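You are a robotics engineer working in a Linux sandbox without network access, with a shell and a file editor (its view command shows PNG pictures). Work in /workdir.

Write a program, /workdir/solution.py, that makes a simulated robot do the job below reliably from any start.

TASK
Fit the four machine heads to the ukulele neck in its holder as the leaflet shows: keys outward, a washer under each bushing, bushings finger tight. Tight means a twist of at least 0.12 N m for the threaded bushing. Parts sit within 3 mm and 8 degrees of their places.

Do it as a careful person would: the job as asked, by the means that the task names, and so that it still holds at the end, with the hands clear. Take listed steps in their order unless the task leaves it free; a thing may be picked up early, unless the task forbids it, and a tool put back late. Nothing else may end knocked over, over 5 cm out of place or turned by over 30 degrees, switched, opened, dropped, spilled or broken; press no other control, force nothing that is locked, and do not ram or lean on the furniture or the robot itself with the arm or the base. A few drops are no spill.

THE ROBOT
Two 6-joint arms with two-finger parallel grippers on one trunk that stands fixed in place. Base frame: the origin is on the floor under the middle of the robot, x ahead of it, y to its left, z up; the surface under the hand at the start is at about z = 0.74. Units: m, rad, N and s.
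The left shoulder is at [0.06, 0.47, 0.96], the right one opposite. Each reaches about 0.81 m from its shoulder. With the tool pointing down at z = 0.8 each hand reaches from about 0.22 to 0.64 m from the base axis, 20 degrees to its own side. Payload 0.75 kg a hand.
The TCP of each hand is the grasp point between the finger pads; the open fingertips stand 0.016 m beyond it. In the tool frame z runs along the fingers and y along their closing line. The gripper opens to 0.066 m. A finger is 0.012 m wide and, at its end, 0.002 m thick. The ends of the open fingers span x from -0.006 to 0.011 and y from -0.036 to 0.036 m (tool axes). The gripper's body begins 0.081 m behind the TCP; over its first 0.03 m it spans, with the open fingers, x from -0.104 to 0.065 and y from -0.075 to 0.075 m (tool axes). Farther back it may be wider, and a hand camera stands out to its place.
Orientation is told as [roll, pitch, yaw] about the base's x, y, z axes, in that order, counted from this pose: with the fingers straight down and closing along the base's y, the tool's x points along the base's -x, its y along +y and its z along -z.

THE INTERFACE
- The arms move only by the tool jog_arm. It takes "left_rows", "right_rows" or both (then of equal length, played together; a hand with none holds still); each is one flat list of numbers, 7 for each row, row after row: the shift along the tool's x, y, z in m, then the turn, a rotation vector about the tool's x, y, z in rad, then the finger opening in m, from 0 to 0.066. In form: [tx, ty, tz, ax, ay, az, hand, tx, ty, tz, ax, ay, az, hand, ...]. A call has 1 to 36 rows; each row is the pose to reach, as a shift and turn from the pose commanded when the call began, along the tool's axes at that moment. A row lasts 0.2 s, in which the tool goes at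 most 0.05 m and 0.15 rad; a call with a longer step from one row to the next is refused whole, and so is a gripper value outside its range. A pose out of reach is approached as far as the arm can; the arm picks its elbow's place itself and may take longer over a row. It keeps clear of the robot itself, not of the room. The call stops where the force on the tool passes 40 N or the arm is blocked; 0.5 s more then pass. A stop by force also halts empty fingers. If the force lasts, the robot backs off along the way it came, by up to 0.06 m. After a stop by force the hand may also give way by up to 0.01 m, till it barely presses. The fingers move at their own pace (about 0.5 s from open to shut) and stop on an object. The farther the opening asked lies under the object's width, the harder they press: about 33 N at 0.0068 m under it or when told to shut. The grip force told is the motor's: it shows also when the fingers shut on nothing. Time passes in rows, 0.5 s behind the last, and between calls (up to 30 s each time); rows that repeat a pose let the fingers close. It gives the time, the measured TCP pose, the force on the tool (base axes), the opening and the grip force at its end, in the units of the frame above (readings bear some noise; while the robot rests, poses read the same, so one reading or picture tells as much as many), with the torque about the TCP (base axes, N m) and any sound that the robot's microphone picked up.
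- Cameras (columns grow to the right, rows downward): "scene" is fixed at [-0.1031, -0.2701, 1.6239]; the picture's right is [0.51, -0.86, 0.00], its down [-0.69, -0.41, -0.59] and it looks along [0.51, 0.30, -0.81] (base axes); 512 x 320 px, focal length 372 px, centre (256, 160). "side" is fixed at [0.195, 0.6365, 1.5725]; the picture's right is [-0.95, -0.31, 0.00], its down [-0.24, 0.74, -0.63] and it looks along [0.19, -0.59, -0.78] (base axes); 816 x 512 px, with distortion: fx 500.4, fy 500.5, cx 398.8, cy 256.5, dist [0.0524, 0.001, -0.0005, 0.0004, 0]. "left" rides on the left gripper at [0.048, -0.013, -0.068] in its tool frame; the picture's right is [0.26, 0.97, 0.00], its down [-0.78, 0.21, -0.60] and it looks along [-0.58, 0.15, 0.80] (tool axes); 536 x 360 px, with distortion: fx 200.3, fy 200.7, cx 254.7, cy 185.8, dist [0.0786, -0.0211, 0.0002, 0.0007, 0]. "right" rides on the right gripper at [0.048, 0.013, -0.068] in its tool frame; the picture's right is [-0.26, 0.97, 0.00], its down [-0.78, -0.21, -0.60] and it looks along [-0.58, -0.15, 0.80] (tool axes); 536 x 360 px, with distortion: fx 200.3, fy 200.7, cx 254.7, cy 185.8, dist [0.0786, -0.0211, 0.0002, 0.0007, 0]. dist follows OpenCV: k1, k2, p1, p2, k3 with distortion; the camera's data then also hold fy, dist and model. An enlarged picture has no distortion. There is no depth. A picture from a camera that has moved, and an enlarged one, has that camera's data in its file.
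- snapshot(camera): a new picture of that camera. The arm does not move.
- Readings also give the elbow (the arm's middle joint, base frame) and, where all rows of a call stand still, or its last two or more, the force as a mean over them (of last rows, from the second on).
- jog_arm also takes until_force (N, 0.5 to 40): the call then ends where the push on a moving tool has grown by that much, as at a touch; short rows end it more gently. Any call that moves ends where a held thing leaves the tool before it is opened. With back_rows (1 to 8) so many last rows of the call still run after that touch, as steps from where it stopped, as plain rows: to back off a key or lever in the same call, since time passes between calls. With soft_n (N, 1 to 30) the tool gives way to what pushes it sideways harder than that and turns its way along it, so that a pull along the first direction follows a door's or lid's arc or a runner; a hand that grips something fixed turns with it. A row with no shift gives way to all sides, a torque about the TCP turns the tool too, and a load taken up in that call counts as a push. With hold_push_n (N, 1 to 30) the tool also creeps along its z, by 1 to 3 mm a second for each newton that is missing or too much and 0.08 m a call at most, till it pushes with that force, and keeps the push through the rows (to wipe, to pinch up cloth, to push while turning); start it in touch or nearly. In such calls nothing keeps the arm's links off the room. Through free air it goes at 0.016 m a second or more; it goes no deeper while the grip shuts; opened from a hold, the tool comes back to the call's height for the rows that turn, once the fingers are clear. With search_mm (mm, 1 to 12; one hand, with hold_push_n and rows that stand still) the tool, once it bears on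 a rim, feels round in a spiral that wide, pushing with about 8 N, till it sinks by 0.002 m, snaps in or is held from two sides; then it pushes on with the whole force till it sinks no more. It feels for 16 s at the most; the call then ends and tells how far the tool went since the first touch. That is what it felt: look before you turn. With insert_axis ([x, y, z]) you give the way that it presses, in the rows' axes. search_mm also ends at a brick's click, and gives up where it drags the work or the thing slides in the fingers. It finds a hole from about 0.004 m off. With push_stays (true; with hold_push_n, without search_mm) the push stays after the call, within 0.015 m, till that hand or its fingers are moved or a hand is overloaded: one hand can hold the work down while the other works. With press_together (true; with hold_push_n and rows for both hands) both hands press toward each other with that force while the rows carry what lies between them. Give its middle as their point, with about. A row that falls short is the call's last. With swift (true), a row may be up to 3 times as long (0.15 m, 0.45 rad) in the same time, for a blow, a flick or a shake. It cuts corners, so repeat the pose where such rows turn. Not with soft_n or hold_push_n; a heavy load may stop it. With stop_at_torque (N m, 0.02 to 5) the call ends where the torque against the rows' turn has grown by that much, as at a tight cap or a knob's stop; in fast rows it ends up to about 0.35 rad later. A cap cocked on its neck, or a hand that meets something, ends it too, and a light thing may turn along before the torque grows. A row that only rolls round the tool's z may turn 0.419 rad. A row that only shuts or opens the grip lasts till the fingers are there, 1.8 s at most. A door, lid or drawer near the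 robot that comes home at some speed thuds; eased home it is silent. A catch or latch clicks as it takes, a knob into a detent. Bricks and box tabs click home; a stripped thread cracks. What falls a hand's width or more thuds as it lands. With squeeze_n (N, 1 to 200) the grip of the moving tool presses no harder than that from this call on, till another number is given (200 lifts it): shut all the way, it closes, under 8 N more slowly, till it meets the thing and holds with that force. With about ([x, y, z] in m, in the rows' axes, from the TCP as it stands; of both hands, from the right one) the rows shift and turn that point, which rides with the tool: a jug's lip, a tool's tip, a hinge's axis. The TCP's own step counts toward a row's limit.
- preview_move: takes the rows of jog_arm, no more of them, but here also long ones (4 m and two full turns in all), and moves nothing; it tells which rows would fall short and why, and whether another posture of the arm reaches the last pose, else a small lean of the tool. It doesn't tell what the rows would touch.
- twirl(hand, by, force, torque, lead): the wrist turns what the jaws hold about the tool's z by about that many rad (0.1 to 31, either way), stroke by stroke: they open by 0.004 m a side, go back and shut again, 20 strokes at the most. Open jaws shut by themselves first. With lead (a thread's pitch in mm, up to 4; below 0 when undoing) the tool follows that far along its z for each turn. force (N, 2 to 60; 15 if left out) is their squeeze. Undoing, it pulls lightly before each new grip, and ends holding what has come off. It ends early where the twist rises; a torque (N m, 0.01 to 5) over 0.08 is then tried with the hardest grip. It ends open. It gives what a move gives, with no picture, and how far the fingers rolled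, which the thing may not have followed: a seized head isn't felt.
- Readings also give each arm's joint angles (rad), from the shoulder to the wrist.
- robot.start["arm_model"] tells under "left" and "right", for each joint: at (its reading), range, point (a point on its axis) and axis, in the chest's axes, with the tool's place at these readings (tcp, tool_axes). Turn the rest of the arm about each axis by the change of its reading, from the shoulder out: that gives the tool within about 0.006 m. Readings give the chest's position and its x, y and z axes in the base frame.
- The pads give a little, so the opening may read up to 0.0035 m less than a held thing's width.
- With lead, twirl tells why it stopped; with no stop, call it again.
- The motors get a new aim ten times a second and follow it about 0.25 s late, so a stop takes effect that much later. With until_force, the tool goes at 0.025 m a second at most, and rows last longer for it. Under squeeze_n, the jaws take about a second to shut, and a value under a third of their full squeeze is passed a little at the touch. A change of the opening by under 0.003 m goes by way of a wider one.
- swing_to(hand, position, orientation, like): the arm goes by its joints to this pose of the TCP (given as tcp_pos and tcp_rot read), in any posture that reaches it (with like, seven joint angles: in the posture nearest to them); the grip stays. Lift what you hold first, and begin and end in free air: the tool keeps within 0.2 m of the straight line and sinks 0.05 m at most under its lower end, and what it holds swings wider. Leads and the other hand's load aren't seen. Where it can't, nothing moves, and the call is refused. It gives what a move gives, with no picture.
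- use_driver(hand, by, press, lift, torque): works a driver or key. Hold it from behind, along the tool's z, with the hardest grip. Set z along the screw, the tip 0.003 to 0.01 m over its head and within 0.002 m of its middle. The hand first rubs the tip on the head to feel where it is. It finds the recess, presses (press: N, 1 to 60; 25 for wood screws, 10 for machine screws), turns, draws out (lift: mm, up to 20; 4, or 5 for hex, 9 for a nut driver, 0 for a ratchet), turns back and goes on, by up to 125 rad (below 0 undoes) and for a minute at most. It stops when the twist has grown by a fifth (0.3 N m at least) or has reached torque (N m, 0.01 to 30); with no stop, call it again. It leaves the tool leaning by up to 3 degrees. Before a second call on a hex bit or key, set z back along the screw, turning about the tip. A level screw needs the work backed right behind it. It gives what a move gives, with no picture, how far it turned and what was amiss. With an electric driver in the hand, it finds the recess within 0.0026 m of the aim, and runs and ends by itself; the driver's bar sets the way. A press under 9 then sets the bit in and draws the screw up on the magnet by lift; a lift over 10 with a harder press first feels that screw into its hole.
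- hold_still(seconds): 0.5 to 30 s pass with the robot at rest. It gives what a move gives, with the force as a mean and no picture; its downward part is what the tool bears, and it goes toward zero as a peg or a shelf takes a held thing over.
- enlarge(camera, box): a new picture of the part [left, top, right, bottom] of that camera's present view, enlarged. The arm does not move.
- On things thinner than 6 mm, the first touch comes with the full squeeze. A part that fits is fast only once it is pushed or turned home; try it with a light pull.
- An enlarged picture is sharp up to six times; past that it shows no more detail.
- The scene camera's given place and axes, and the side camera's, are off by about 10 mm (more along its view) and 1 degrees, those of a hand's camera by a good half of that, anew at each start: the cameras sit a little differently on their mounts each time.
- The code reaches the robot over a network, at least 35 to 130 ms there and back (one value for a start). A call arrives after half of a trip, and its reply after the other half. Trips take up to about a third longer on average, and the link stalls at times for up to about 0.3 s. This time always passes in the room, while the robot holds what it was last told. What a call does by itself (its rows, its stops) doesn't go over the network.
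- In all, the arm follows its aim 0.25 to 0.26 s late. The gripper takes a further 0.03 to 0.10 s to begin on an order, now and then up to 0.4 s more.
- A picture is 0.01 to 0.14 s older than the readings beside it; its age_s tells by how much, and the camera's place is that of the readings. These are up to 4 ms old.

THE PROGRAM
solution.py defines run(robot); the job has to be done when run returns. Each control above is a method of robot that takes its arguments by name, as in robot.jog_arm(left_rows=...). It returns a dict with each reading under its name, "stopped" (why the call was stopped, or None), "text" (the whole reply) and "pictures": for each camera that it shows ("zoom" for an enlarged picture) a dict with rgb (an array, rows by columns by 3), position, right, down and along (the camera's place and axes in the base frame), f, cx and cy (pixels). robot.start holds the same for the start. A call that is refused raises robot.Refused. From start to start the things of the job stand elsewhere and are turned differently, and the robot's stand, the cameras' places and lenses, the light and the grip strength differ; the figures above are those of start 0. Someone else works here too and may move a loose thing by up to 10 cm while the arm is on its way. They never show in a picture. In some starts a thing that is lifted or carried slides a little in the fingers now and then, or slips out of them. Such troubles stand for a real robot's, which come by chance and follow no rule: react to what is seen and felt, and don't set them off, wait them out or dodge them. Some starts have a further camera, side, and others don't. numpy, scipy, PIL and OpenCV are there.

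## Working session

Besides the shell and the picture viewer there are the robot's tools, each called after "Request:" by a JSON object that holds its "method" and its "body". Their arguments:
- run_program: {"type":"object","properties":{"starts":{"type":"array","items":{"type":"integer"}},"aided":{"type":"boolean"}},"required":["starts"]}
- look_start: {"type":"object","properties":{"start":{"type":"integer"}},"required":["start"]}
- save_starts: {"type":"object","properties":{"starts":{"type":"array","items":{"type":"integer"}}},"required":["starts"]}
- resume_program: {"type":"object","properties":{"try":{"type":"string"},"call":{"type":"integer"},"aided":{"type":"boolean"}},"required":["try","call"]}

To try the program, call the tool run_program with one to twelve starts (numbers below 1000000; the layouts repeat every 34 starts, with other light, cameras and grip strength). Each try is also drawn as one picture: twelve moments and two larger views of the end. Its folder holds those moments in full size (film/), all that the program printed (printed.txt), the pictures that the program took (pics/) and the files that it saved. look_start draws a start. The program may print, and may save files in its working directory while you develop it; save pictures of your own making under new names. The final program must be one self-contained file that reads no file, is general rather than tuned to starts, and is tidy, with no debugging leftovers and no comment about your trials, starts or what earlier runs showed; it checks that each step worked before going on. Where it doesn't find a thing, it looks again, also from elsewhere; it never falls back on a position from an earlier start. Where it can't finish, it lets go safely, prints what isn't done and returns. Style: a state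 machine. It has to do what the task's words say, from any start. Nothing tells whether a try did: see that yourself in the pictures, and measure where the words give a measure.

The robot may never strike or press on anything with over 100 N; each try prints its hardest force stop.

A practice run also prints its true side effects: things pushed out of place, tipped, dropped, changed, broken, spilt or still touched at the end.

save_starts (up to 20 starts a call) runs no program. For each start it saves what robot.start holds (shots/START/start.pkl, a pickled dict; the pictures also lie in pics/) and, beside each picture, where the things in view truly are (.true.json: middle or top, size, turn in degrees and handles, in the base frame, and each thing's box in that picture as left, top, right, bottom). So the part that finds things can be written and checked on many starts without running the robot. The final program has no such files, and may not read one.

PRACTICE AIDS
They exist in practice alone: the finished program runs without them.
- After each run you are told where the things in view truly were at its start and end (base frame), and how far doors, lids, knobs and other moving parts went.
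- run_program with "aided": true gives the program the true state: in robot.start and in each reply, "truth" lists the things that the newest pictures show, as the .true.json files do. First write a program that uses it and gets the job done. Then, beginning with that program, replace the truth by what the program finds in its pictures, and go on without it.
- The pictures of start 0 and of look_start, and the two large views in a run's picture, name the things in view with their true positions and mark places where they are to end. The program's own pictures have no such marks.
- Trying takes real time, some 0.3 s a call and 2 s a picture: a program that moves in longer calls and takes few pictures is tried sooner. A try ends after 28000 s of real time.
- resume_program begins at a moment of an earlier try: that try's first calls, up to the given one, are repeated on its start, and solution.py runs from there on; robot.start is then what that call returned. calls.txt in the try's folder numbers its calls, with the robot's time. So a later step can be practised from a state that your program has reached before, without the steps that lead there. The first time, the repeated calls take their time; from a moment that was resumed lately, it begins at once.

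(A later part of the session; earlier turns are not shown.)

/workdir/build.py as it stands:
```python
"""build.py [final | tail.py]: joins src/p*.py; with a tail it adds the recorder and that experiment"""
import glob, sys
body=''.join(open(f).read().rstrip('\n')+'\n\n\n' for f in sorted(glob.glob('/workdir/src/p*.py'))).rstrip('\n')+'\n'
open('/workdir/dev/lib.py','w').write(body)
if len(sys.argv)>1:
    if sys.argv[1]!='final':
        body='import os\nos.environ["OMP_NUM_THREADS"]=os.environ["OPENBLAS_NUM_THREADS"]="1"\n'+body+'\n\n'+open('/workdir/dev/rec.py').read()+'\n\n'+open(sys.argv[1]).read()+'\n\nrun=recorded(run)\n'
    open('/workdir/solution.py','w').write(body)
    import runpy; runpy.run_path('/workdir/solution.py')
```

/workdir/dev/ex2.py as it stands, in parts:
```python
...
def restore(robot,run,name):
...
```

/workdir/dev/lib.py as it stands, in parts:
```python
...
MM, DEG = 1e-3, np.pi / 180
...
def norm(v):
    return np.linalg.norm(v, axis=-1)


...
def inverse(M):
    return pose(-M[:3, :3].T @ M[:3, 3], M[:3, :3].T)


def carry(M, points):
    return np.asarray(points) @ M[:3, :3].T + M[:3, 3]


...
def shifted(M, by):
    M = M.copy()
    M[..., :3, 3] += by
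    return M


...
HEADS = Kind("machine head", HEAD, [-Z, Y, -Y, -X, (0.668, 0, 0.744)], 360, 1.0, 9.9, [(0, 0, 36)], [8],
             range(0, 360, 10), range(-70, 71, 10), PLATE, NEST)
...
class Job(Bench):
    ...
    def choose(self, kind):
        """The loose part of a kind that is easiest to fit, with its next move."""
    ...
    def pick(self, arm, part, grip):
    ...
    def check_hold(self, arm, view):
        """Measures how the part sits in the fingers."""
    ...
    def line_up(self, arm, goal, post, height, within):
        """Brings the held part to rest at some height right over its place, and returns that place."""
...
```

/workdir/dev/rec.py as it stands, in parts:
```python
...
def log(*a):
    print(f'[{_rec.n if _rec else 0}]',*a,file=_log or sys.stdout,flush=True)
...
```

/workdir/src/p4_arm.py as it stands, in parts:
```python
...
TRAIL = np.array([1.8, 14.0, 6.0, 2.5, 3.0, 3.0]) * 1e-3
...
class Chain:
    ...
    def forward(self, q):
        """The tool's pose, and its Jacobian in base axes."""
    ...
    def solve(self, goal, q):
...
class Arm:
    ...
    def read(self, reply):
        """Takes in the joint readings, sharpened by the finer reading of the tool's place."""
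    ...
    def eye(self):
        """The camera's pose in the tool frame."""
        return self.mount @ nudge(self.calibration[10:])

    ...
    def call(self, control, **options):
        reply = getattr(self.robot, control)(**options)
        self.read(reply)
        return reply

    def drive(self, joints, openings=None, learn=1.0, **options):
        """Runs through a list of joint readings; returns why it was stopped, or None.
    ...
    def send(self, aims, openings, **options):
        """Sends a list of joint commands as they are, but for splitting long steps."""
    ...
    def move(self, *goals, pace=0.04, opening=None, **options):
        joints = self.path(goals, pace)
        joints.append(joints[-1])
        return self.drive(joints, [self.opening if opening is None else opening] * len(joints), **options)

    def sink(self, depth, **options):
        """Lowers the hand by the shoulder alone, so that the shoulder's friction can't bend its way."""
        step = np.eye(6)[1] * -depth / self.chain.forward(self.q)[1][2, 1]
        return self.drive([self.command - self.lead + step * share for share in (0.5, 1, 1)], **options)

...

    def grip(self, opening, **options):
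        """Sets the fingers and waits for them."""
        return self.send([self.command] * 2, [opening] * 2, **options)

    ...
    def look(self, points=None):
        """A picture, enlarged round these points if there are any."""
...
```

```bash
cd /workdir && cat dev/rec.py dev/exlib.py dev/ex2.py dev/e4.py dev/dv.py; cat tmp/lg.py tmp/mont.py tmp/lay.py tmp/grab.py
```

```text
import pickle, time, traceback, sys
np.set_printoptions(suppress=True,linewidth=200,precision=2)
cv2.setNumThreads(1)
_log=None; _rec=None
def log(*a):
    print(f'[{_rec.n if _rec else 0}]',*a,file=_log or sys.stdout,flush=True)
def keep(name,data):
    with open(name+'.pkl','ab') as f: pickle.dump(data,f)
def loadall(name):
    out=[]
    with open(name,'rb') as f:
        while 1:
            try: out.append(pickle.load(f))
            except EOFError: return out
def _pack(r):
    r=dict(r); r['pictures']={k:{**p,'rgb':cv2.imencode('.png',np.ascontiguousarray(p['rgb']),[16,1])[1]} for k,p in r.get('pictures',{}).items()}; return r
def unpack(r):
    r=dict(r); r['pictures']={k:{**p,'rgb':cv2.imdecode(p['rgb'],1)} for k,p in r.get('pictures',{}).items()}; return r
class Recorder:
    def __init__(s,robot):
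        s.robot=robot; s.start=robot.start; s.Refused=robot.Refused; s.n=0; s.last=robot.start; keep('rec',('start',{},_pack(robot.start)))
    def __getattr__(s,name):
        def call(**kw):
            try: r=getattr(s.robot,name)(**kw)
            except s.Refused as e:
                log('REFUSED',name,e); keep('rec',(name,kw,None)); raise
            s.n+=1; keep('rec',(name,kw,_pack(r))); s.last=r
            if r.get('stopped'): log('stopped:',r['stopped'])
            return r
        return call
class Replay:
    class Refused(Exception): pass
    class End(BaseException): pass
    def __init__(s,path,end=10**9):
        global _rec
        s.L=loadall(path+'/rec.pkl'); s.start=unpack(s.L[0][2]); s.n=0; s.k=0; s.end=end; _rec=s
    def __getattr__(s,name):
        def call(**kw):
            s.k+=1
            if s.k>=len(s.L) or s.n>=s.end: raise s.End()
            n,k,r=s.L[s.k]
            if n!=name: print('diverged',n,name); raise s.End()
            if r is None: raise s.Refused()
            s.n+=1; s.last=r; return unpack(r)
        return call
def recorded(f):
    def go(robot):
        global _log,_rec
        _log=open('log.txt','w'); _rec=Recorder(robot); t=time.time()
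        try: f(_rec)
        except Exception as e: print('EXC',repr(e)); traceback.print_exc(file=_log)
        log('end; real',round(time.time()-t),'cpu',round(time.process_time()))
    return go
def sights(arm,point,distances,terrain,tilts=(-15,0,15,30,42),offs=(15,),margin=25*MM):
    bearing=heading(point-arm.chain.shoulder)
    T=np.array([vantage(arm,point,d,bearing+y*DEG,t*DEG,o*DEG) for d in distances for y in range(-140,141,20) for t in tilts for o in offs])
    return T[arm.reaches(T,0.005)&(terrain.hand_room(T,WIDE)>margin)]
def varied(arm,T,count):
    F=np.c_[T[:,:3,3]*8,T[:,:3,2]*3,[arm.twist(M)*0.6 for M in T]]
    ch=[norm(F-F.mean(0)).argmin()]
    while len(ch)<min(count,len(T)): ch.append(norm(F[:,None]-F[ch]).min(1).argmax())
    return T[ch[:1]+sorted(ch[1:],key=lambda i:F[i,-1])]
def travel(arm,goal,terrain,**k):
    return arm.move(*route(arm,goal,terrain,**k))
def park(arm):
    g=pose((0.3,0.45*arm.sign,1.0),attitude(-0.2*arm.sign))
    arm.move(shifted(arm.tool,Z*max(0,0.95-arm.tool[2,3])),g)
def blk(x0,x1,y0,y1,z1): return prism(box(x0,x1,y0,y1),0,z1)
PLATFORM=([blk(-200,165,-800,800,145)],pose((0,0,0.74)))
def truth(robot,name):
    return [t for t in robot.start['truth'] if t['name']==name]
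def truthblocks(robot):
    return [([prism(oblong(t['size'][0]*500,t['size'][1]*500),0,(t['foot_top_z'][1]-.74)*1000)],level((*t['centre'][:2],0.74),t['yaw']*DEG)) for t in robot.start['truth']]
def calibrate(robot,count=7):
    L,R=arms=[Arm(robot,s) for s in('left','right')]
    park(R)
    L.move(vantage(L,np.array([0.47,0.05,0.76]),0.33,-0.2,5*DEG,25*DEG),opening=WIDE); v=L.look()
    m=Plan(v,(0.3,-0.25),(0.7,0.25),0.764,2.5*MM).scan(HOLDER,spun(pose((0,0,.74)),np.arange(-130,-50,4)*DEG),0.1)
    H=m[0][1]; log('holder',[round(x[0],2) for x in m[:3]],H[:3,3]*1000)
    cal=Calibration(arms,H)
    walls=[blk(H[0,3]*1000+60+k*10,1000,-800,800,60+k*27) for k in range(9)]
    ter=Terrain(0.79,[PLATFORM,(walls,pose((0,0,0.74)))])
    for arm in arms:
        T=varied(arm,sights(arm,cal.holder[:3,3]+Z*NEST*MM,(0.17,0.22,0.28),ter,offs=(14,24)),count)
        for k,g in enumerate(T):
            travel(arm,g,ter); H=cal.holder
            v=arm.look(carry(H,HOLDER.solids[1].corners*(1.7 if k<2 else 1.05)))
            m=Plan(v,H[:2,3]-0.05,H[:2,3]+0.05,H[2,3]+NEST*MM,2.5*MM).scan(HOLDER,[M for dz in ((-.012,0,.012) if k<2 else (0,)) for M in spun(pose((0,0,H[2,3]+dz)),heading(H[:,0])+np.arange(-12,13,3)*DEG)],0.1)
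            f=Fit([v],HOLDER,m[0][1],[0.02]*3+[0.1]*3,[8,6,6,5,5,4,4,3,3,2,1.5,1,0.7,0.7])
            e=six(inverse(H)@f.pose)
            if f.quality>0.5: cal.add(arm,v,f)
            log(arm.side,k,'score %.2f q %.2f len %.2f'%(m[0][0],f.quality,f.length),e[:3]*1000,e[3:]/DEG,'miss',norm(g[:3,3]-arm.tool[:3,3]).round(4))
        park(arm)
    log('chi',[round(float(norm(cal.misses(cal.values,s))),1) for s in cal.sightings]); log(cal.values[:3]*1000,cal.values[3]/DEG)
    for a in arms: log(a.calibration[:10]/DEG,a.calibration[10:13]*1000,a.calibration[13:]/DEG)
    return L,R,cal,walls
def shot(arm,tag,pts=None):
    v=arm.look(pts); keep('views',dict(tag=tag,side=arm.side,pic=dict(rgb=cv2.imencode('.png',v.rgb)[1],f=v.f,cx=v.centre[0]+.5,cy=v.centre[1]+.5),camera=v.camera,tool=arm.tool,gap=arm.gap,q=arm.q,n=_rec.n)); return v
def cube(p,r): return np.array(p)+np.array(list(itertools.product((-1,1),repeat=3)))*r

def state(arm,cal,H):
    keep('state',dict(n=_rec.n,H=H,cal=[a.calibration for a in cal.arms],command=[a.command for a in cal.arms],opening=[a.opening for a in cal.arms],mount=[a.mount for a in cal.arms]))
def fmt(M): return '%s mm %s deg'%(np.round(M[:3,3]*1000,2),np.round(turn_vector(M[:3,:3])/DEG,2))
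def snap(name,v,*pairs):
    im=v.rgb[...,::-1].copy()
    for (shape,M),col in zip(pairs,((0,255,0),(0,0,255),(255,200,0),(255,0,255))):
        P=carry(M,shape.points[shape.seen(carry(inverse(M),v.camera[:3,3]))]); P=P[v.shows(P)]
        for u in v.pixels(P): cv2.circle(im,(int(u[0]*16),int(u[1]*16)),10,col,-1,cv2.LINE_AA,4)
    cv2.imwrite('v%03d_%s.jpg'%(_rec.n,name),im)
def grasp(point,yaw,tilt,pad):
    R=attitude(yaw,tilt); return pose(np.array(point)*MM-R@np.array(pad)*MM,R)
def ok(arm,T,gap,ter,up=0.04,fine=True):
    U=T.copy(); U[:,2,3]+=up
    return arm.reaches(T)&arm.reaches(U)&(ter.hand_room(T,gap,ter.fine)>0.5*MM)
def headpose(t): 
    y=(t['yaw']+90)*DEG; return level((t['centre'][0]-0.017*np.cos(y),t['centre'][1]-0.017*np.sin(y),0.74),y)
exec(open('/workdir/dev/exlib.py').read())
KINDS=dict(H=HEADS,N=NECKS,W=WASHERS,B=BUSHINGS)
def checkpoint(job,name):
    kn={v:k for k,v in KINDS.items()}
    d=dict(n=_rec.n+getattr(job,'n0',0),name=name,holder=job.holder,parts=[(kn[p.kind],p.pose,p.post) for p in job.parts],out=[a.side for a in job.out],
      fixtures=[([(s.lower,s.upper) for s in so],M) for so,M in job.fixtures],
      arms=[dict({k:getattr(a,k) for k in('calibration','command','lead','opening','mount','held','q','lens')},part=job.parts.index(a.part) if a.part else None) for a in job.arms])
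    keep('ck',d); log('CHECKPOINT',name,d['n'])
def restore(robot,run,name):
    d=[d for d in loadall('/workdir/runs/%s/ck.pkl'%run) if d['name']==name][-1]
    import copy
    class R0: start=unpack(loadall('/workdir/runs/%s/rec.pkl'%run)[0][2])
    st=robot.start; st.setdefault('pictures',{})
    for a,s in zip(d['arms'],('left','right')): st['pictures'][s]=a['lens']
    for k in('arm_model','chest position','chest axes'): st.setdefault(k,R0.start.get(k))
    job=Job(robot); job.n0=d['n']; job.holder=d['holder']; job.parts=[]
    for k,M,post in d['parts']: job.parts.append(Part(KINDS[k],M)); job.parts[-1].post=post
    job.fixtures=[([Solid(*s) for s in so],M) for so,M in d['fixtures']]; job.out={a for a in job.arms if a.side in d['out']}
    for a,e in zip(job.arms,d['arms']):
        log('resume dq',(a.q-e['q'])*1000)
        for k in('calibration','command','lead','opening','mount','held'): setattr(a,k,e[k])
        a.part=None if e['part'] is None else job.parts[e['part']]
    return job
def aided_setup(robot):
    L,R,cal,walls=calibrate(robot,6); job=Job.__new__(Job); job.arms=[L,R]; job.holder=H=cal.holder; z0=H[2,3]; job.out=set(); job.parts=[]
    job.fixtures=[(walls[3:],pose((0.05,0,0.74)))]
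    for t in robot.start['truth']:
        c=np.array([*t['centre'][:2],z0]); y=t['yaw']*DEG; n=t['name']
        if n=='machine head': P=headpose(t); P[2,3]=z0; job.parts.append(Part(HEADS,P))
        if n=='washer': job.parts.append(Part(WASHERS,level(c+Z*0.018,0)))
        if n=='threaded bushing': job.parts.append(Part(BUSHINGS,level(c,y+30*DEG)))
        if 'neck' in n: job.parts.append(Part(NECKS,level(c,y)@pose((0.156,0,0))))
        if n=='washer board': job.fixtures.append((BOARD.solids,level(c,y)))
    return job
def doall(job,kind,n=4):
    for k in range(10):
        if sum(p.kind is kind and p.post is not None for p in job.parts)>=n: break
        t=time.process_time(); arm,grip,goal,post,part=job.choose(kind)
        log('PLAN',kind.name,arm.side,'post',post,'from',part.pose[:3,3]*1000,'to',goal[:3,3]*1000,'tilt %.0f twist %.0f/%.0f cpu %.1f'%(np.arcsin((goal@grip)[2,0])/DEG,arm.twist(part.pose@grip)/DEG,arm.twist(goal@grip)/DEG,time.process_time()-t))
        job.pick(arm,part,grip)
        job.put_down(arm,goal) if post is None else job.put_neck(arm,goal) if kind is NECKS else job.put(arm,goal,post)
exec(open('/workdir/dev/ex2.py').read())
def run(robot):
    job=aided_setup(robot); checkpoint(job,'cal')
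    doall(job,HEADS); checkpoint(job,'heads')
    doall(job,NECKS,1); checkpoint(job,'neck')
    doall(job,WASHERS); checkpoint(job,'washers')
    doall(job,BUSHINGS,1); checkpoint(job,'b1')
    doall(job,BUSHINGS); checkpoint(job,'bushings')
import os
os.environ["OMP_NUM_THREADS"]=os.environ["OPENBLAS_NUM_THREADS"]="1"
import sys; sys.path[:0]=['/workdir/dev','/workdir/tmp']
os.system('python3 /workdir/build.py')
exec(compile(open('/workdir/dev/lib.py').read(),'/workdir/dev/lib.py','exec'))
exec(open('/workdir/dev/rec.py').read())
from mont import mont
def draw(v,shape,M,im=None,col=(0,255,0),k=1,r=12):
    im=cv2.resize(v.rgb[...,::-1].copy(),None,fx=k,fy=k,interpolation=cv2.INTER_CUBIC) if im is None else im
    if shape is None: return im
    P=carry(M,shape.points[shape.seen(carry(inverse(M),v.camera[:3,3]))]); P=P[v.shows(P)]
    for u in v.pixels(P): cv2.circle(im,(int((u[0]+.5)*k*16-8),int((u[1]+.5)*k*16-8)),r,col,-1,cv2.LINE_AA,4)
    return im
def masked(v):
    g=np.dstack(np.meshgrid(np.arange(0,v.size[0],3),np.arange(0,v.size[1],3))).reshape(-1,2)
    h=v.hidden(carry(v.camera,np.c_[(g-v.centre)/v.f,np.ones(len(g))]*0.3)); im=v.rgb[...,::-1].copy(); im[g[h,1],g[h,0]]=(0,0,255); return im
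def loadviews(run):
    out={}
    for d in loadall(run+'/views.pkl'):
        v=View({**d['pic'],'rgb':cv2.imdecode(d['pic']['rgb'],1)},d['camera'],[(hand_solids(d['gap']),d['tool'])]); v.d=d; out.setdefault(d['tag'],[]).append(v)
    return out
def bgr(v): return v.rgb[...,::-1].copy()
def ba(make,p,groups,reaches,fixed=(),slack=(0.7*MM,0.15*DEG),level_sd=0.3*DEG):
    """groups: [(views, pose)]; every view gets its own small correction"""
    names=list(p); x=np.array([p[k] for k in names],float); free=[i for i,k in enumerate(names) if k not in fixed]; n=len(free)
    def E(x):
        so,li,_=make(**dict(zip(names,x))); return np.vstack([s.edges() for s in so]+list(li))
    Ms=[M for _,M in groups]; own=[[np.zeros(6) for v in vs] for vs,_ in groups]
    mv=lambda M,s:pose(M[:3,3]+s[:3],turn(s[3:])@M[:3,:3]); P=np.diag(1/np.repeat(slack,3)**2)
    for reach in np.array(reaches)*MM:
        sh=Shape(*make(**dict(zip(names,x)))); pts=lambda e:e[sh.index,:3]+(e[sh.index,3:6]-e[sh.index,:3])*sh.share[:,None]
        dS=np.array([(pts(E(x+np.eye(len(x))[i]*1e-2))-sh.points)/1e-2 for i in free])
        N=n+6*len(Ms); H=np.diag(np.r_[np.full(n,(MM/reach)**2*0.5),np.tile([1e5]*3+[1/level_sd**2]*2+[100],len(Ms))]); g=np.zeros(N); back=[]; good=tot=0
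        for gi,(vs,_) in enumerate(groups):
            for vi,v in enumerate(vs):
                M=mv(Ms[gi],own[gi][vi]); J,off,found,ln=v.edges(sh,M,reach)
                if not len(J): continue
                idx=sh.seen(carry(inverse(M),v.camera[:3,3])); idx=idx[v.shows(carry(M,sh.points[idx]))]
                K=np.zeros((len(J),N)); K[:,:n]=np.einsum('pnk,nk->np',dS[:,idx],J[:,:3]@M[:3,:3]); K[:,n+6*gi:n+6*gi+6]=J
                w=found*ln/(1+(off/(0.5*reach))**2)**2/(2*MM*(0.3*reach)**2); good+=(found*ln*(abs(off)<reach/2)).sum(); tot+=ln.sum()
                A=np.linalg.inv(J.T*w@J+P); B=J.T*w@K; b=J.T@(w*off)-P@own[gi][vi]
                H+=K.T*w@K-B.T@A@B; g+=K.T@(w*off)-B.T@A@b; back.append((gi,vi,A,B,b))
        d=np.linalg.solve(H,g); x[free]+=d[:n]; Ms=[mv(M,d[n+6*i:n+6*i+6]) for i,M in enumerate(Ms)]
        for gi,vi,A,B,b in back: own[gi][vi]+=A@(b-B@d)
    p=dict(zip(names,np.round(x,2).tolist())); print('good %.2f'%(good/tot),p)
    for M,o in zip(Ms,own): print(' at',M[:3,3]*1000,'z axis',M[:3,2]*57.3,'rms',np.sqrt(np.mean(np.square(o),0))*([1000]*3+[57.3]*3))
    return p,Shape(*make(**p)),[[mv(M,s) for s in o] for M,o in zip(Ms,own)],Ms
def ortho(v,M,x0,x1,y0,y1,z,k):
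    g=np.dstack(np.meshgrid(np.arange(x0,x1,1/k),np.arange(y0,y1,1/k))); P=carry(M,np.dstack([g,np.full(g.shape[:2],z)])*MM)
    im=sample(bgr(v),v.pixels(P)); im[~v.shows(P.reshape(-1,3),0).reshape(g.shape[:2])]=0
    for x in range(-500,500,10):
        if x0<x<x1: im[:8+8*(x%50==0),int((x-x0)*k)]=(0,255,0); x%50 or cv2.putText(im,str(x),(int((x-x0)*k)+2,26),0,.4,(0,255,0))
        if y0<x<y1: im[int((x-y0)*k),:8+8*(x%50==0)]=(0,255,0); x%50 or cv2.putText(im,str(x),(18,int((x-y0)*k)),0,.4,(0,255,0))
    return im
def seek(vs,shape,rests,p,z,spread=[2*MM]*2+[1*MM,.01,.01,.2],r=0.02,grain=0.7):
    c=[]
    for v in vs: c+=Plan(v,np.array(p[:2])-r,np.array(p[:2])+r,z,grain*MM).scan(shape,rests,0.05)[:1]
    print(' scores',np.round([x[0] for x in c],2))
    f=max((Fit(vs,shape,x[1],spread,[2,1.5,1,.7]) for x in c),key=lambda f:f.quality); print(' q',round(f.quality,2)); return f.pose
import sys,glob,re
run=sys.argv[1]; run=sorted(glob.glob('/workdir/runs/'+run+'*'))[-1]; lo=int(sys.argv[2]) if len(sys.argv)>2 else 0; hi=int(sys.argv[3]) if len(sys.argv)>3 else 10**9
pat=sys.argv[4] if len(sys.argv)>4 else '.'
H=[]; n=0
for l in open(run+'/log.txt'):
    l=re.sub(r'\s+',' ',l).replace('[ ','[').replace(' ]',']').strip(); m=re.match(r'\[(\d+)\]',l); n=int(m[1]) if m else n
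    if not lo<=n<=hi: continue
    if '] hover' in l: H.append(l.split('hover ')[1]); continue
    if H and re.search(pat,'hover'): print('   hover x%d'%len(H),H[0],'->',H[-1])
    H=[]
    if re.search(pat,l): print(l[:260])
import sys, numpy as np, cv2
def mont(files,out,cols=2,scale=1.0,label=True):
    ims=[]
    for f in files:
        im=cv2.imread(f) if isinstance(f,str) else f
        if scale!=1: im=cv2.resize(im,None,fx=scale,fy=scale,interpolation=cv2.INTER_AREA if scale<1 else cv2.INTER_CUBIC)
        if label and isinstance(f,str): cv2.putText(im,f.split('/')[-1][:-4],(3,14),0,0.45,(0,255,255),1)
        ims.append(im)
    h=max(i.shape[0] for i in ims); w=max(i.shape[1] for i in ims)
    rows=(len(ims)+cols-1)//cols
    M=np.zeros((rows*h,cols*w,3),np.uint8)
    for k,i in enumerate(ims): M[k//cols*h:k//cols*h+i.shape[0],k%cols*w:k%cols*w+i.shape[1]]=i
    cv2.imwrite(out,M)
if __name__=='__main__':
    mont(sys.argv[4:],sys.argv[1],int(sys.argv[2]),float(sys.argv[3]))
import json,glob,numpy as np,cv2
def things(s):
    out={}
    for f in glob.glob(f'/workdir/shots/{s}/pics/*.true.json'):
        d=json.load(open(f))
        for t in (d if isinstance(d,list) else d.get('things',d)): out[(t['name'],tuple(t['centre']))]=t
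    return list(out.values())
if __name__=='__main__':
    ims=[]
    for s in range(20):
        im=np.full((400,300,3),255,np.uint8); P=lambda x,y:(int((0.5-y)*400),int((0.8-x)*400))
        im=np.full((270,380,3),255,np.uint8)
        for t in things(s):
            c=np.array(t['centre'][:2]); y=np.radians(t['yaw']); R=np.array([[np.cos(y),-np.sin(y)],[np.sin(y),np.cos(y)]])
            q=[P(*(c+R@(np.array(t['size'][:2])*k/2))) for k in ((1,1),(1,-1),(-1,-1),(-1,1))]
            col={'machine head':(255,0,0),'threaded bushing':(0,0,255)}.get(t['name'],(0,120,0))
            cv2.polylines(im,[np.array(q)],True,col,1)
            if t['tilt']>5: cv2.putText(im,str(t['tilt']),P(*c),0,.4,(0,0,0))
        for y in (0.47,-0.47): cv2.circle(im,P(0.06,y),int(0.58*400),(200,200,200),1)
        cv2.putText(im,str(s),(5,15),0,.5,(0,0,0)); cv2.rectangle(im,(0,0),(379,269),(0,0,0)); ims.append(im)
    cv2.imwrite('/workdir/tmp/lay.png',np.vstack([np.hstack(ims[i:i+4]) for i in range(0,20,4)]))
# replays a run and collects its snaps with views
exec(open('dev/dv.py').read()); exec(open('dev/ex2.py').read())
import copy
def grab(run,prog,end=10**9):
    global snap,keep,log
    S=[]; keep=lambda *a:None; l0=log; log=lambda *a:None
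    snap=lambda name,v,*p:S.append((_rec.n,name,v,p))
    try: prog(Replay(run,end))
    except (Replay.End,Setback): pass
    log=l0; return S
```

View /workdir/start0/pics/000_side.png

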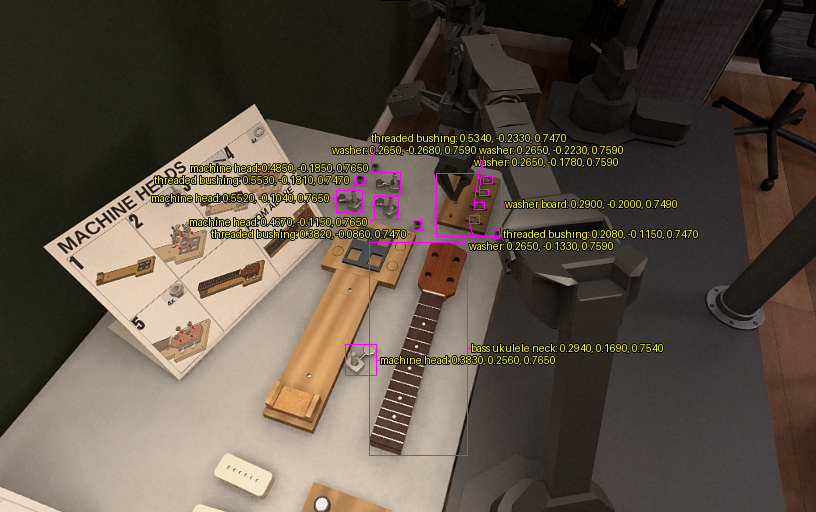

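View /workdir/start0/pics/000_scene.png

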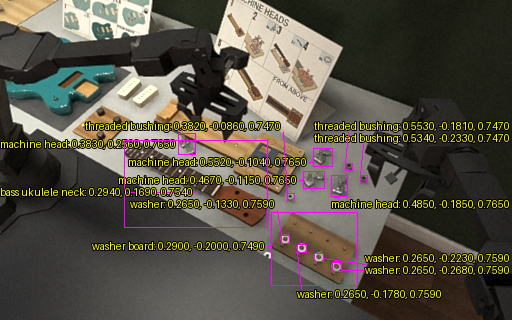

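```bash
cd /workdir && ls runs runs/018_start0 | head -80; python3 tmp/lg.py 018 0 200; cat start0/pics/000_scene.true.json 2>/dev/null | head -50; ls shots/0 shots/0/pics
```

```text
runs:
002_start0
004_start0
005_start0
005_start1
006_start0
006_start14
006_start3
006_start6
007_start0
008_start3
008_start4
009_start15
009_start3
010_start0
011_start0
012_start1
013_start1
014_start0
014_start12
014_start5
015_start1
016_start0
016_start1
017_start1
018_start0

runs/018_start0:
calls.txt
ck.pkl
film
film.png
log.txt
pics
printed.txt
rec.pkl
solution.py
v033_found.jpg
v037_inhand.jpg
v040_inhand.jpg
v044_inhand.jpg
v061_placed.jpg
v066_found.jpg
v074_inhand.jpg
v077_inhand.jpg
v079_inhand.jpg
v082_placed.jpg
v086_found.jpg
v092_inhand.jpg
v095_inhand.jpg
v097_inhand.jpg
v113_placed.jpg
v117_found.jpg
v123_inhand.jpg
v126_inhand.jpg
v129_inhand.jpg
v144_placed.jpg
v149_found.jpg
v153_inhand.jpg
v158_neck.jpg
v158_own.jpg
v162_neck.jpg
v162_own.jpg
v165_neck.jpg
v165_own.jpg
v168_neck.jpg
v168_own.jpg
v171_neck.jpg
v171_own.jpg
v174_neck.jpg
v174_own.jpg
[3] holder [np.float64(0.96), np.float64(0.39), np.float64(0.31)] [447.5 25. 740.]
[5] left 0 score 0.86 q 0.81 len 2.10 [-3.3 2.46 5.46] [-0.64 -0.43 1.7] miss 0.004
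[7] left 1 score 0.85 q 0.60 len 2.15 [13.45 6.49 2.32] [-0.93 -1.09 -0.5] miss 0.0103
[9] left 2 score 0.70 q 0.91 len 2.22 [2.09 -0.67 0.26] [1.15 -0.1 0.27] miss 0.0014
[11] left 3 score 0.86 q 0.74 len 2.27 [0.91 0.3 0.71] [0.04 -0.25 -0.06] miss 0.0053
[13] left 4 score 0.87 q 0.74 len 2.22 [0.07 -0.23 0.32] [0. 0.01 0.02] miss 0.0008
[15] left 5 score 0.77 q 0.74 len 2.07 [0.08 -0.45 -0.05] [-0.43 0.34 -0.15] miss 0.004
[18] right 0 score 0.79 q 0.70 len 2.10 [-0.58 -8.48 8.16] [0.91 0.07 1.9] miss 0.0177
[20] right 1 score 0.76 q 0.68 len 2.17 [-6.38 -5.75 -4.54] [-0.35 0.59 1.02] miss 0.0076
[22] right 2 score 0.79 q 0.75 len 2.23 [-3.19 -0.78 3.49] [0.27 -0.13 0.17] miss 0.0064
[24] right 3 score 0.88 q 0.80 len 2.16 [-0.67 0.52 -0.03] [0.01 0.26 -0.01] miss 0.0038
[26] right 4 score 0.82 q 0.80 len 2.17 [-0.45 0.31 -0.21] [0.08 0.07 0.11] miss 0.0021
[28] right 5 score 0.77 q 0.79 len 2.03 [0.36 -0.71 -0.35] [-0.54 -0.18 -0.01] miss 0.0015
[29] chi [2.2, 4.8, 1.8, 4.2, 2.0, 5.6, 4.9, 2.0, 2.8, 1.9, 2.6, 4.3]
[29] [453.66 18.76 742.58] -90.38576564412845
[29] [0.58 0.31 -0.09 -1.02 0.09 -1.03 0.6 0.53 1.1 0.18] [-2.09 1.23 8.76] [0.3 -0.41 -0.23]
[29] [-0.61 0.27 -0.09 0.69 1.74 1.54 0.61 0.41 0.66 0.79] [4.66 -1.38 6.9] [-0.38 0.09 0.09]
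[29] CHECKPOINT cal 29
[29] PLAN machine head left post 3 from [389.37 271.76 742.58] to [430.84 45.92 760.58] tilt -10 twist 32/-23 cpu 0.5
[33] found machine head 0.62 [0.87 -0.21 -1.32] mm [0.05 -0.01 0.62] deg
   hover x1 [-0.08 -0.32 -0.2] -> [-0.08 -0.32 -0.2]
[35] gap 0.0086 [0.77 0.32 0.16] mm [0.09 -0.25 -0.34] deg
[37] inhand 0.54 0.0086 [0.1 -0.32 -0.01] mm [0.85 0.15 -0.3] deg
[40] inhand 0.61 0.0086 [0.04 -0.67 0.28] mm [-0.91 0.2 0.53] deg
[40] holder 0.83 1.03 [-0.14 0.06 0.06] mm [-0.23 0.12 -0.06] deg
   hover x3 [-0.2 -1.39 1.56] -> [-0.07 -0.79 0.87]
[44] inhand 0.61 0.0086 [0.03 0.14 -0.06] mm [-0.21 -0.1 -0.22] deg
[44] holder 0.82 1.01 [0.05 0.5 0.21] mm [-0.17 0.07 -0.] deg
   hover x14 [-0.5 -0.72 0.71] -> [-0.43 -0.62 1.1]
[58] in [1.41 1.13 9.54] height 8.5
[61] placed 0.57 [0.34 0.68 -0.31] mm [0.52 -0.07 -0.99] deg
[61] PLAN machine head right post 1 from [468.09 -186.78 742.58] to [430.48 -8.08 760.58] tilt -10 twist -151/9 cpu 0.3
[66] found machine head 0.67 [-3.37 -1.84 -1.71] mm [-0.19 -0.16 -0.7] deg
   hover x5 [0.94 0.77 0.26] -> [-0.61 -0.36 -0.34]
[72] gap 0.0086 [0.76 0.67 0.76] mm [-0.3 0.44 -0.14] deg
[74] inhand 0.56 0.0086 [1.02 0.61 -0.28] mm [1.05 -1.06 0.7] deg
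[77] inhand 0.54 0.0086 [0.09 0.09 0.43] mm [-0.52 0.42 0.34] deg
[77] holder 0.82 0.97 [-0.03 -0.18 0.59] mm [-0.35 -0.13 0.05] deg
   hover x1 [-0.2 -0.06 -0.55] -> [-0.2 -0.06 -0.55]
[79] inhand 0.53 0.0086 [0.09 0.09 0.01] mm [-0.01 -0.11 0.4] deg
[79] holder 0.77 0.74 [0.01 -0.32 0.29] mm [-0.34 -0.06 0.03] deg
   hover x1 [-0.13 -0.1 -0.2] -> [-0.13 -0.1 -0.2]
[79] in [-0.13 -0.1 8.3] height 8.5
[82] placed 0.47 [-0.59 -0.45 -1.73] mm [-0.1 -0.77 1.96] deg
[82] PLAN machine head right post 0 from [451.99 -107.02 742.58] to [476.48 -8.39 760.58] tilt -20 twist -12/13 cpu 0.1
[86] found machine head 0.73 [-1.25 -1.82 -0.88] mm [-0. 0.07 -0.05] deg
   hover x3 [0.59 0.58 0.67] -> [0.48 0.7 0.66]
[90] gap 0.0086 [-0.46 0.39 -0.44] mm [-0.01 0.17 -0.26] deg
[92] inhand 0.55 0.0086 [-0.41 -0.53 -0.27] mm [-0.69 0.45 -0.05] deg
[95] inhand 0.52 0.0086 [-0.15 0.33 0.12] mm [1.04 -0.04 -0.12] deg
[95] holder 0.79 0.48 [0.04 0.4 0.72] mm [-0.2 -0.24 -0.11] deg
   hover x1 [0.26 -0.55 0.08] -> [0.26 -0.55 0.08]
[97] inhand 0.53 0.0086 [0.06 0.02 -0.07] mm [-0.56 0.07 -0.3] deg
[97] holder 0.8 0.41 [-0.07 0.12 0.82] mm [-0.3 -0.22 -0.12] deg
   hover x14 [0.57 -0.64 -0.04] -> [0.06 -0.33 -0.12]
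[110] in [0.06 -0.33 8.38] height 8.5
[113] placed 0.37 [1.47 -2.12 -0.15] mm [-4.26 -1.31 2.54] deg
[113] PLAN machine head right post 2 from [535.37 -100.47 742.58] to [476.84 45.61 760.58] tilt -30 twist 0/-2 cpu 0.0
[117] found machine head 0.73 [-1.03 -1.74 -0.23] mm [-0.05 0.06 0.36] deg
   hover x3 [-0.72 -0.14 -1.31] -> [-0.2 0.25 -0.31]
[121] gap 0.0086 [-0.38 0.73 0.08] mm [-0.17 0.31 -0.01] deg
[123] inhand 0.58 0.0086 [0.13 0.74 0.4] mm [0.04 -0.4 -1.27] deg
[126] inhand 0.57 0.0086 [0.31 0.26 -0.36] mm [-0.56 0.89 0.54] deg
[126] holder 0.74 0.37 [-0.46 1.07 -0.07] mm [0.39 -0.42 -0.18] deg
   hover x2 [0.92 -0.74 0.07] -> [-0.58 -0.26 0.19]
[129] inhand 0.59 0.0086 [-0.15 0.03 -0.19] mm [-0.19 0.68 -0.43] deg
[129] holder 0.8 0.36 [-0.63 1.22 0.14] mm [0.36 -0.33 -0.24] deg
   hover x13 [-0.92 -0.34 -0.24] -> [-0.16 -0.12 -0.15]
[141] in [-0.16 -0.12 8.35] height 8.5
[144] placed 0.56 [-0.64 0.39 0.25] mm [0.19 0.16 -1.17] deg
[144] CHECKPOINT heads 144
[144] PLAN neck left post 0 from [296.72 13.02 742.58] to [453.66 18.76 776.58] tilt 0 twist -37/-53 cpu 0.0
[149] found neck 0.4 [8.88 -1.35 -1.07] mm [-0.1 -0.42 -0.34] deg
   hover x1 [0.07 0.43 -0.11] -> [0.07 0.43 -0.11]
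[151] gap 0.0452 [0.54 0.1 0.2] mm [-0.24 -0.02 0.27] deg
[153] inhand 0.26 0.0452 [-0.03 0.07 0.04] mm [0.09 -0.16 -0.1] deg
[158] neck 0.35 holder 0.62 own 0.28 off [-1.79 -1.8 41.85] mm [-0.57 0.73 0.38] deg own [-0.11 -1.09 38.71] mm [-0.07 1.11 -0.09] deg belief [0.45 -0.83 41.04] mm [-0.46 -0.01 0.1] deg
   hover x2 [-0.25 -1.04 0.83] -> [-0.07 -0.45 0.38]
[162] neck 0.46 holder 0.64 own 0.35 off [-5.65 0.68 37.74] mm [0.52 1.06 0.08] deg own [1.02 1.58 34.97] mm [0.36 1.03 0.28] deg belief [0.45 -0.06 37.38] mm [0.28 0.15 -0.35] deg
   hover x1 [0.47 0.18 -0.17] -> [0.47 0.18 -0.17]
[165] neck 0.63 holder 0.66 own 0.65 off [-0.34 0.24 38.11] mm [-1.63 -1.4 -0.41] deg own [-0.19 0.97 34.55] mm [-0.12 -1.26 -0.36] deg belief [-0.18 0.47 36.83] mm [-0.07 -0.05 0.24] deg
[168] neck 0.67 holder 0.64 own 0.84 off [-0.1 0.89 36.51] mm [-0.56 -2.25 0.21] deg own [-0.91 1.49 33.63] mm [1.42 -2.88 0.05] deg belief [-0.16 1. 29.47] mm [0.06 -0.29 0.06] deg
[171] neck 0.29 holder 0.67 own 0.44 off [-1.49 12. 25.38] mm [1.97 -2.6 2.03] deg own [-0.41 11.5 27.14] mm [-0.09 -2.83 1.53] deg belief [-0.95 12.85 25.94] mm [1.06 -0.77 2.08] deg
[174] neck 0.25 holder 0.65 own 0.45 off [-3.39 15.12 15.8] mm [0.11 -0.27 2.95] deg own [-1.25 11.74 23.79] mm [-1.53 -1.55 1.43] deg belief [-0.32 12.09 19.59] mm [1.22 -0.65 1.68] deg
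[176] CHECKPOINT neck 176
Traceback (most recent call last):
File "solution.py", line 1239, in go
try: f(_rec)
~^^^^^^
File "solution.py", line 1250, in run
doall(job,WASHERS); checkpoint(job,'washers')
~~~~~^^^^^^^^^^^^^
File "<string>", line 38, in doall
File "solution.py", line 1059, in choose
raise Setback(f"no {kind.name} can be gripped")
<run_path>.Setback: no washer can be gripped
[176] end; real 135 cpu 10
shots/0:
pics
start.pkl

shots/0/pics:
000_left.json
000_left.png
000_left.true.json
000_right.json
000_right.png
000_right.true.json
000_scene.json
000_scene.png
000_scene.true.json
000_side.json
000_side.png
000_side.true.json
```

```bash
cd /workdir && python3 - <<'EOF'
import re
p='src/p4_arm.py'; s=open(p).read()
a=s.index('    def sink(self'); b=s.index('    def grip(self')
s=s[:a]+'''    def levers(self, point):
        """The Jacobian of a point of the tool frame."""
        tool, J = self.chain.forward(self.q + self.calibration[:6])
        J[:3] += np.cross(J[3:].T, tool[:3, :3] @ point).T
        return J

    def wrist_step(self, J, shift):
        """The joint changes by which the wrist, which has the least friction, makes a level shift."""
        return np.r_[0, 0, 0, np.linalg.solve(J[[0, 1, 5], 3:], np.r_[shift[:2], 0])]

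    def sink(self, point, depth, stir=0.0, turns=2):
        """Lowers a point of the tool frame, mainly by the shoulder, and then stirs it round in a spiral."""
        J, joints = self.levers(point), [1, 3, 4, 5]
        step = np.zeros(6)
        step[joints] = np.linalg.solve(J[[0, 1, 2, 5]][:, joints], [0, 0, -depth, 0])
        start = self.command - self.lead
        aims = [start + step * share for share in np.linspace(0, 1, int(abs(depth) / (2.5 * MM)) + 2)[1:]]
        if stir:
            angles = np.arange(1, 8 * turns + 1) * np.pi / 4
            aims += [start + step + self.wrist_step(J, stir * np.sqrt(t / angles[-1]) * np.array([np.cos(t), np.sin(t)]))
                     for t in angles]
        return self.drive(aims + [start + step] * 2, learn=0)

    def hover(self, target, point, within, height=1.5 * MM, tries=14):
        """Corrects the hand at rest until a point of the tool frame is at the target; tells if it is."""
        for attempt in range(tries + 1):
            miss = target - carry(self.tool, point)
            log('  hover', miss * -1000)  #dev
            there = norm(miss[:2]) < within * (1 + attempt / tries) and abs(miss[2]) < height
            if there or attempt == tries:
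                return there
            if norm(miss[:2]) > 3 * MM:
                self.move(shifted(self.tool, miss))
                continue
            J = self.levers(point)
            step = self.wrist_step(J, miss * (0.8 if norm(miss[:2]) > 1.5 * MM else 0.5))
            aims = []
            if abs(miss[2]) > 0.8 * height:
                rise = np.eye(6)[1] * 0.8 * miss[2] / J[2, 1]
                step += rise - self.wrist_step(J, J @ rise)
                aims = [self.command - self.lead + step + np.eye(6)[1] * np.sign(step[1]) * TRAIL] * 3
            aims.append(self.command - self.lead + step)
            self.lead = np.zeros(6)
            self.send(aims, [self.opening] * len(aims))

'''+s[b:]
open(p,'w').write(s)
EOF
cat > dev/e7.py <<'EOF'
exec(open('/workdir/dev/ex2.py').read())
def run(robot):
    job=restore(robot,'018_start0','cal')
    kind=HEADS
    arm,grip,goal,post,part=job.choose(kind)
    job.pick(arm,part,grip)
    seen=job.line_up(arm,goal,post,kind.entry+2.5*MM,0.6*MM)
    rng=np.random.default_rng(0)
    off=lambda:((arm.tool@arm.held)[:3,3]-seen[:3,3])*1000
    for k,r in enumerate((0,1,1.5,1.5,2,2,2,2.5,2.5,3,3,2,2,2)):
        a=rng.uniform(0,7); d=np.array([np.cos(a),np.sin(a),0])*r*MM
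        arm.move(shifted(seen,d+Z*(kind.entry+2.5*MM))@inverse(arm.held),pace=0.005)
        arm.hover(seen[:3,3]+d+Z*(kind.entry+2.5*MM),arm.held[:3,3],0.6*MM)
        o0=off()
        if k<11:
            arm.sink(arm.held[:3,3],o0[2]*MM+2*MM); o1=off(); f1=robot.last[arm.side+'_force']
            if o1[2]>2: arm.sink(arm.held[:3,3],0,2.5*MM,3)
        else:
            o1=o0; f1=0
            r_=arm.call('jog_arm',**{arm.side+'_rows':[0,0,0,0,0,0,0.]*3},hold_push_n=4,search_mm=4,insert_axis=[float(v) for v in -arm.tool[2,:3]]); log(r_['text'][:300])
            arm.command=arm.q.copy(); arm.lead=np.zeros(6)
        log('TRY',r,'start',o0,'sunk',o1,f1,'stirred',off(),robot.last[arm.side+'_force'])
        arm.move(shifted(arm.tool,Z*0.012),pace=0.004)
        job.check_hold(arm,arm.look(carry(arm.tool@arm.held,kind.shape.corners*1.3)))
EOF
python3 build.py dev/e7.py; sed -n 25,33p runs/018_start0/calls.txt | cut -c1-150
```

```text
25 56.3 s jog_arm
26 56.4 s enlarge
27 61.8 s jog_arm
28 61.9 s enlarge
29 69.0 s jog_arm
30 70.6 s jog_arm
31 74.0 s jog_arm
32 75.3 s jog_arm
33 75.3 s enlarge
```

Request:
{"method": "resume_program", "body": {"try": "018_start0", "call": 29, "aided": true}}

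```text
start 0: the program ran to its end; ended at 298 s after 124 calls; force stops 0; side effects: wn head1 is still touched; picture: runs/019_start0/film.png
truly, at the start (base frame, m): machine head middle [0.552, -0.104, 0.765], turned -102.0 degrees; machine head middle [0.383, 0.256, 0.765], turned 158.0 degrees; machine head middle [0.485, -0.185, 0.765], turned -84.0 degrees; machine head middle [0.467, -0.115, 0.765], turned -118.0 degrees; bass ukulele neck middle [0.294, 0.169, 0.754], turned -89.0 degrees; washer middle [0.265, -0.133, 0.759], turned -90.0 degrees; washer middle [0.265, -0.178, 0.759], turned -90.0 degrees; washer middle [0.265, -0.223, 0.759], turned -90.0 degrees; washer middle [0.265, -0.268, 0.759], turned -90.0 degrees; threaded bushing middle [0.534, -0.233, 0.747], turned 40.0 degrees; threaded bushing middle [0.553, -0.181, 0.747], turned 40.0 degrees; threaded bushing middle [0.208, -0.115, 0.747], turned -159.0 degrees; threaded bushing middle [0.382, -0.086, 0.747], turned -115.0 degrees; washer board middle [0.29, -0.2, 0.749], turned -90.0 degrees
truly, at the end (base frame, m): machine head middle [0.552, -0.104, 0.765], turned -102.0 degrees; machine head middle [0.423, 0.048, 0.791], turned 92.0 degrees; machine head middle [0.485, -0.185, 0.765], turned -84.0 degrees; machine head middle [0.467, -0.115, 0.765], turned -118.0 degrees; bass ukulele neck middle [0.294, 0.169, 0.754], turned -89.0 degrees; washer middle [0.265, -0.133, 0.759], turned -90.0 degrees; washer middle [0.265, -0.178, 0.759], turned -90.0 degrees; washer middle [0.265, -0.223, 0.759], turned -90.0 degrees; washer middle [0.265, -0.268, 0.759], turned -90.0 degrees; threaded bushing middle [0.534, -0.233, 0.747], turned 40.0 degrees; threaded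 bushing middle [0.553, -0.181, 0.747], turned 40.0 degrees; threaded bushing middle [0.208, -0.115, 0.747], turned -159.0 degrees; threaded bushing middle [0.382, -0.086, 0.747], turned -115.0 degrees; leaflet middle [0.705, 0.165, 0.873], turned -105.0 degrees; washer board middle [0.29, -0.2, 0.749], turned -90.0 degrees
```

```bash
cd /workdir && python3 tmp/lg.py 019
```

```text
[0] resume dq [-2.88 -8.08 8.75 -2.42 0.11 -3.94]
[0] resume dq [-1.34 -0.25 0.2 0.48 0.23 -1.04]
[4] found machine head 0.59 [0.94 -0.49 -1.25] mm [0.02 -0. 0.8] deg
   hover x1 [0.24 0.28 0.34] -> [0.24 0.28 0.34]
[6] gap 0.0086 [-0.26 0.27 -0.1] mm [-0. 0.05 0.13] deg
[8] inhand 0.61 0.0086 [-0.17 0.65 0.01] mm [0.76 -0.09 -0.89] deg
[11] inhand 0.6 0.0086 [0.04 -0.64 0.34] mm [-0.73 0.37 0.5] deg
[11] holder 0.81 1.03 [-0.29 -0.01 0.23] mm [-0.27 0.14 0.01] deg
   hover x3 [-1.04 -1.26 -0.09] -> [-0.76 -0.16 -0.39]
[15] inhand 0.62 0.0086 [-0. -0.03 -0.06] mm [-0.1 -0.03 0.05] deg
[15] holder 0.79 0.78 [0.08 0.33 0.19] mm [-0.21 0.08 -0.01] deg
   hover x10 [-1.09 0.21 -0.36] -> [-0.13 -0.77 -0.21]
[25] TRY 0 start [-0.13 -0.77 8.29] sunk [-0.45 0.3 0.1] [-6.8, 6.8, 5.4] stirred [-0.45 0.3 0.1] [-6.8, 6.8, 5.4]
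[27] inhand 0.57 0.0086 [-0.04 -0.11 -0.02] mm [-0.04 0.19 -0.99] deg
   hover x2 [-1.45 -0.4 0.] -> [0.1 -0.4 0.01]
[31] TRY 1 start [-0.22 0.55 8.51] sunk [0.42 -0.77 4.91] [-5.3, 5.0, 9.4] stirred [0.29 -0.31 -0.19] [-2.2, 1.2, 2.2]
[33] inhand 0.59 0.0086 [0.19 -0.42 0.06] mm [-0.5 -0.25 -0.24] deg
   hover x5 [0.45 1.18 -0.26] -> [-0.54 -0.26 1.02]
[39] TRY 1.5 start [0.9 0.16 9.52] sunk [-0.01 0.11 0.09] [-7.0, 7.3, 5.2] stirred [-0.01 0.11 0.09] [-7.0, 7.3, 5.2]
[41] inhand 0.57 0.0086 [0.01 -0.04 -0.01] mm [-0.14 0. 0.05] deg
   hover x3 [1.93 0.14 1.15] -> [0.01 0.68 1.04]
[46] TRY 1.5 start [1.5 0.85 9.54] sunk [3.66 -2.46 5.63] [-7.7, 9.1, 8.1] stirred [4.94 -4.2 5.76] [-2.2, 2.8, 5.5]
[48] inhand 0.6 0.0086 [0.02 -0.28 -0.] mm [-0.71 -0.3 1.27] deg
   hover x11 [-0.34 -0.72 -1.72] -> [-0.7 0.48 0.7]
[61] TRY 2 start [0.96 -0.63 9.2] sunk [2.77 -4.09 5.8] [-3.5, 3.4, 7.5] stirred [4.18 -5.47 5.63] [-2.1, 2.0, 4.3]
[63] inhand 0.63 0.0086 [0.14 -0.16 0.02] mm [-0.41 -0.22 0.21] deg
   hover x3 [0.07 -2.65 2.71] -> [-0.52 0.02 -0.51]
[68] TRY 2 start [1.47 0.23 7.99] sunk [4.6 -2.58 5.82] [-9.4, 10.1, 7.7] stirred [6.03 -3.56 5.53] [-2.9, 2.7, 5.8]
[70] inhand 0.63 0.0086 [0.04 -0.13 -0.03] mm [-0.53 -0.4 2.53] deg
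   hover x2 [0.28 0.76 0.19] -> [0.23 0.53 0.3]
[74] TRY 2 start [-0.66 -1.26 8.8] sunk [1.27 -4.47 5.4] [-9.1, 9.4, 5.8] stirred [1.16 -5.28 4.9] [2.1, -2.8, 7.7]
[76] inhand 0.64 0.0086 [-0.05 1.12 -0.07] mm [1.82 -0.09 1.47] deg
   hover x1 [0.32 0.32 0.92] -> [0.32 0.32 0.92]
[79] TRY 2.5 start [1.28 -1.99 9.42] sunk [2.68 -5.25 5.23] [-8.4, 9.7, 9.4] stirred [5.95 -8.73 5.28] [0.8, 0.4, 7.4]
[81] inhand 0.65 0.0086 [-0.17 -0.02 -0.04] mm [-0.17 0.2 0.95] deg
   hover x2 [0.57 -1.45 0.94] -> [0.33 -0.33 0.74]
[85] TRY 2.5 start [-1.64 -1.87 9.24] sunk [-0.87 -3.2 5.05] [-4.1, 5.7, 7.5] stirred [0.88 -5.35 4.45] [3.0, -4.0, 7.5]
[87] inhand 0.62 0.0086 [-0.18 1.85 0.22] mm [3.16 0.17 1.87] deg
   hover x4 [1.5 -0.77 2.79] -> [-0.18 0.36 0.77]
[93] TRY 3 start [2.72 1.14 9.27] sunk [5.43 -2.86 4.98] [-4.5, 4.0, 8.9] stirred [6.34 -4.29 4.99] [-3.6, 4.4, 7.1]
[95] inhand 0.65 0.0086 [-0.05 -0.55 0.32] mm [-0.83 0.17 0.6] deg
   hover x2 [-0.6 -1.68 2.04] -> [-0.47 0.25 1.46]
[99] TRY 3 start [2.06 -1.38 9.96] sunk [4.59 -4.82 5.17] [-10.3, 10.7, 9.4] stirred [6.19 -6.59 4.98] [4.0, -3.4, 8.1]
[101] inhand 0.68 0.0086 [0.25 -0.47 0.19] mm [-0.88 -0.5 0.23] deg
   hover x3 [-0.92 0.02 1.01] -> [-0.09 -0.65 1.1]
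[105] time: 243.4
left_tcp_pos: [0.438, 0.0402, 0.8082]
left_tcp_rot: [0.011, -0.202, -1.351]
left_force: [7.0, -10.9, 6.6]
left_mean force: [1.24, -1.4, 6.94]
left_torque: [0.02, 0.24, -0.07]
left_finger_gap: 0.0086
left_grasp_force: 33.5
left_joint angles: [0.817, 0.822, 0.0, 1.15, 0.112, 0.993, -0.586]
[105] TRY 2 start [1.91 -0.61 9.6] sunk [1.91 -0.61 9.6] 0 stirred [5.9 -7.57 4.81] [7.0, -10.9, 6.6]
[107] inhand 0.7 0.0086 [-0. -0.46 0.73] mm [-0.73 0.12 1.26] deg
   hover x5 [-1.13 4.89 -2.96] -> [0.03 -0.37 0.8]
[113] time: 268.9
left_tcp_pos: [0.4311, 0.0384, 0.8073]
left_tcp_rot: [0.007, -0.197, -1.342]
left_force: [-4.7, 7.6, 8.1]
left_mean force: [-0.74, 1.41, 6.88]
left_torque: [-0.17, -0.22, 0.0]
left_finger_gap: 0.0086
left_grasp_force: 33.4
left_joint angles: [0.829, 0.813, 0.0, 1.166, 0.108, 0.99, -0.564
[113] TRY 2 start [1.96 -0.93 9.3] sunk [1.96 -0.93 9.3] 0 stirred [-1.23 -8.67 4.62] [-4.7, 7.6, 8.1]
[115] inhand 0.67 0.0086 [-0.39 0.01 0.71] mm [0.14 0.63 2.62] deg
   hover x6 [-2.86 -0.36 -4.02] -> [-0.78 -0.09 0.83]
[122] time: 295.9
left_tcp_pos: [0.4334, 0.0409, 0.8058]
left_tcp_rot: [-0.003, -0.195, -1.417]
left_force: [-9.1, 6.9, 8.2]
left_mean force: [0.7, -0.49, 6.94]
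left_torque: [0.25, 0.25, 0.06]
left_finger_gap: 0.0086
left_grasp_force: 33.1
left_joint angles: [0.815, 0.826, 0.0, 1.148, 0.134, 1.012, -0.665
[122] TRY 2 start [1.17 0.37 9.33] sunk [1.17 0.37 9.33] 0 stirred [1.09 -6.12 3.73] [-9.1, 6.9, 8.2]
[124] inhand 0.69 0.0086 [0.34 1.35 0.6] mm [2.48 -0.68 0.84] deg
[124] end; real 204 cpu 3
```

```bash
cd /workdir && python3 tmp/mont.py tmp/m.png 2 1 runs/018_start0/v149_found.jpg runs/018_start0/v153_inhand.jpg runs/018_start0/v165_own.jpg runs/018_start0/v165_neck.jpg
```

```text
(no output)
```

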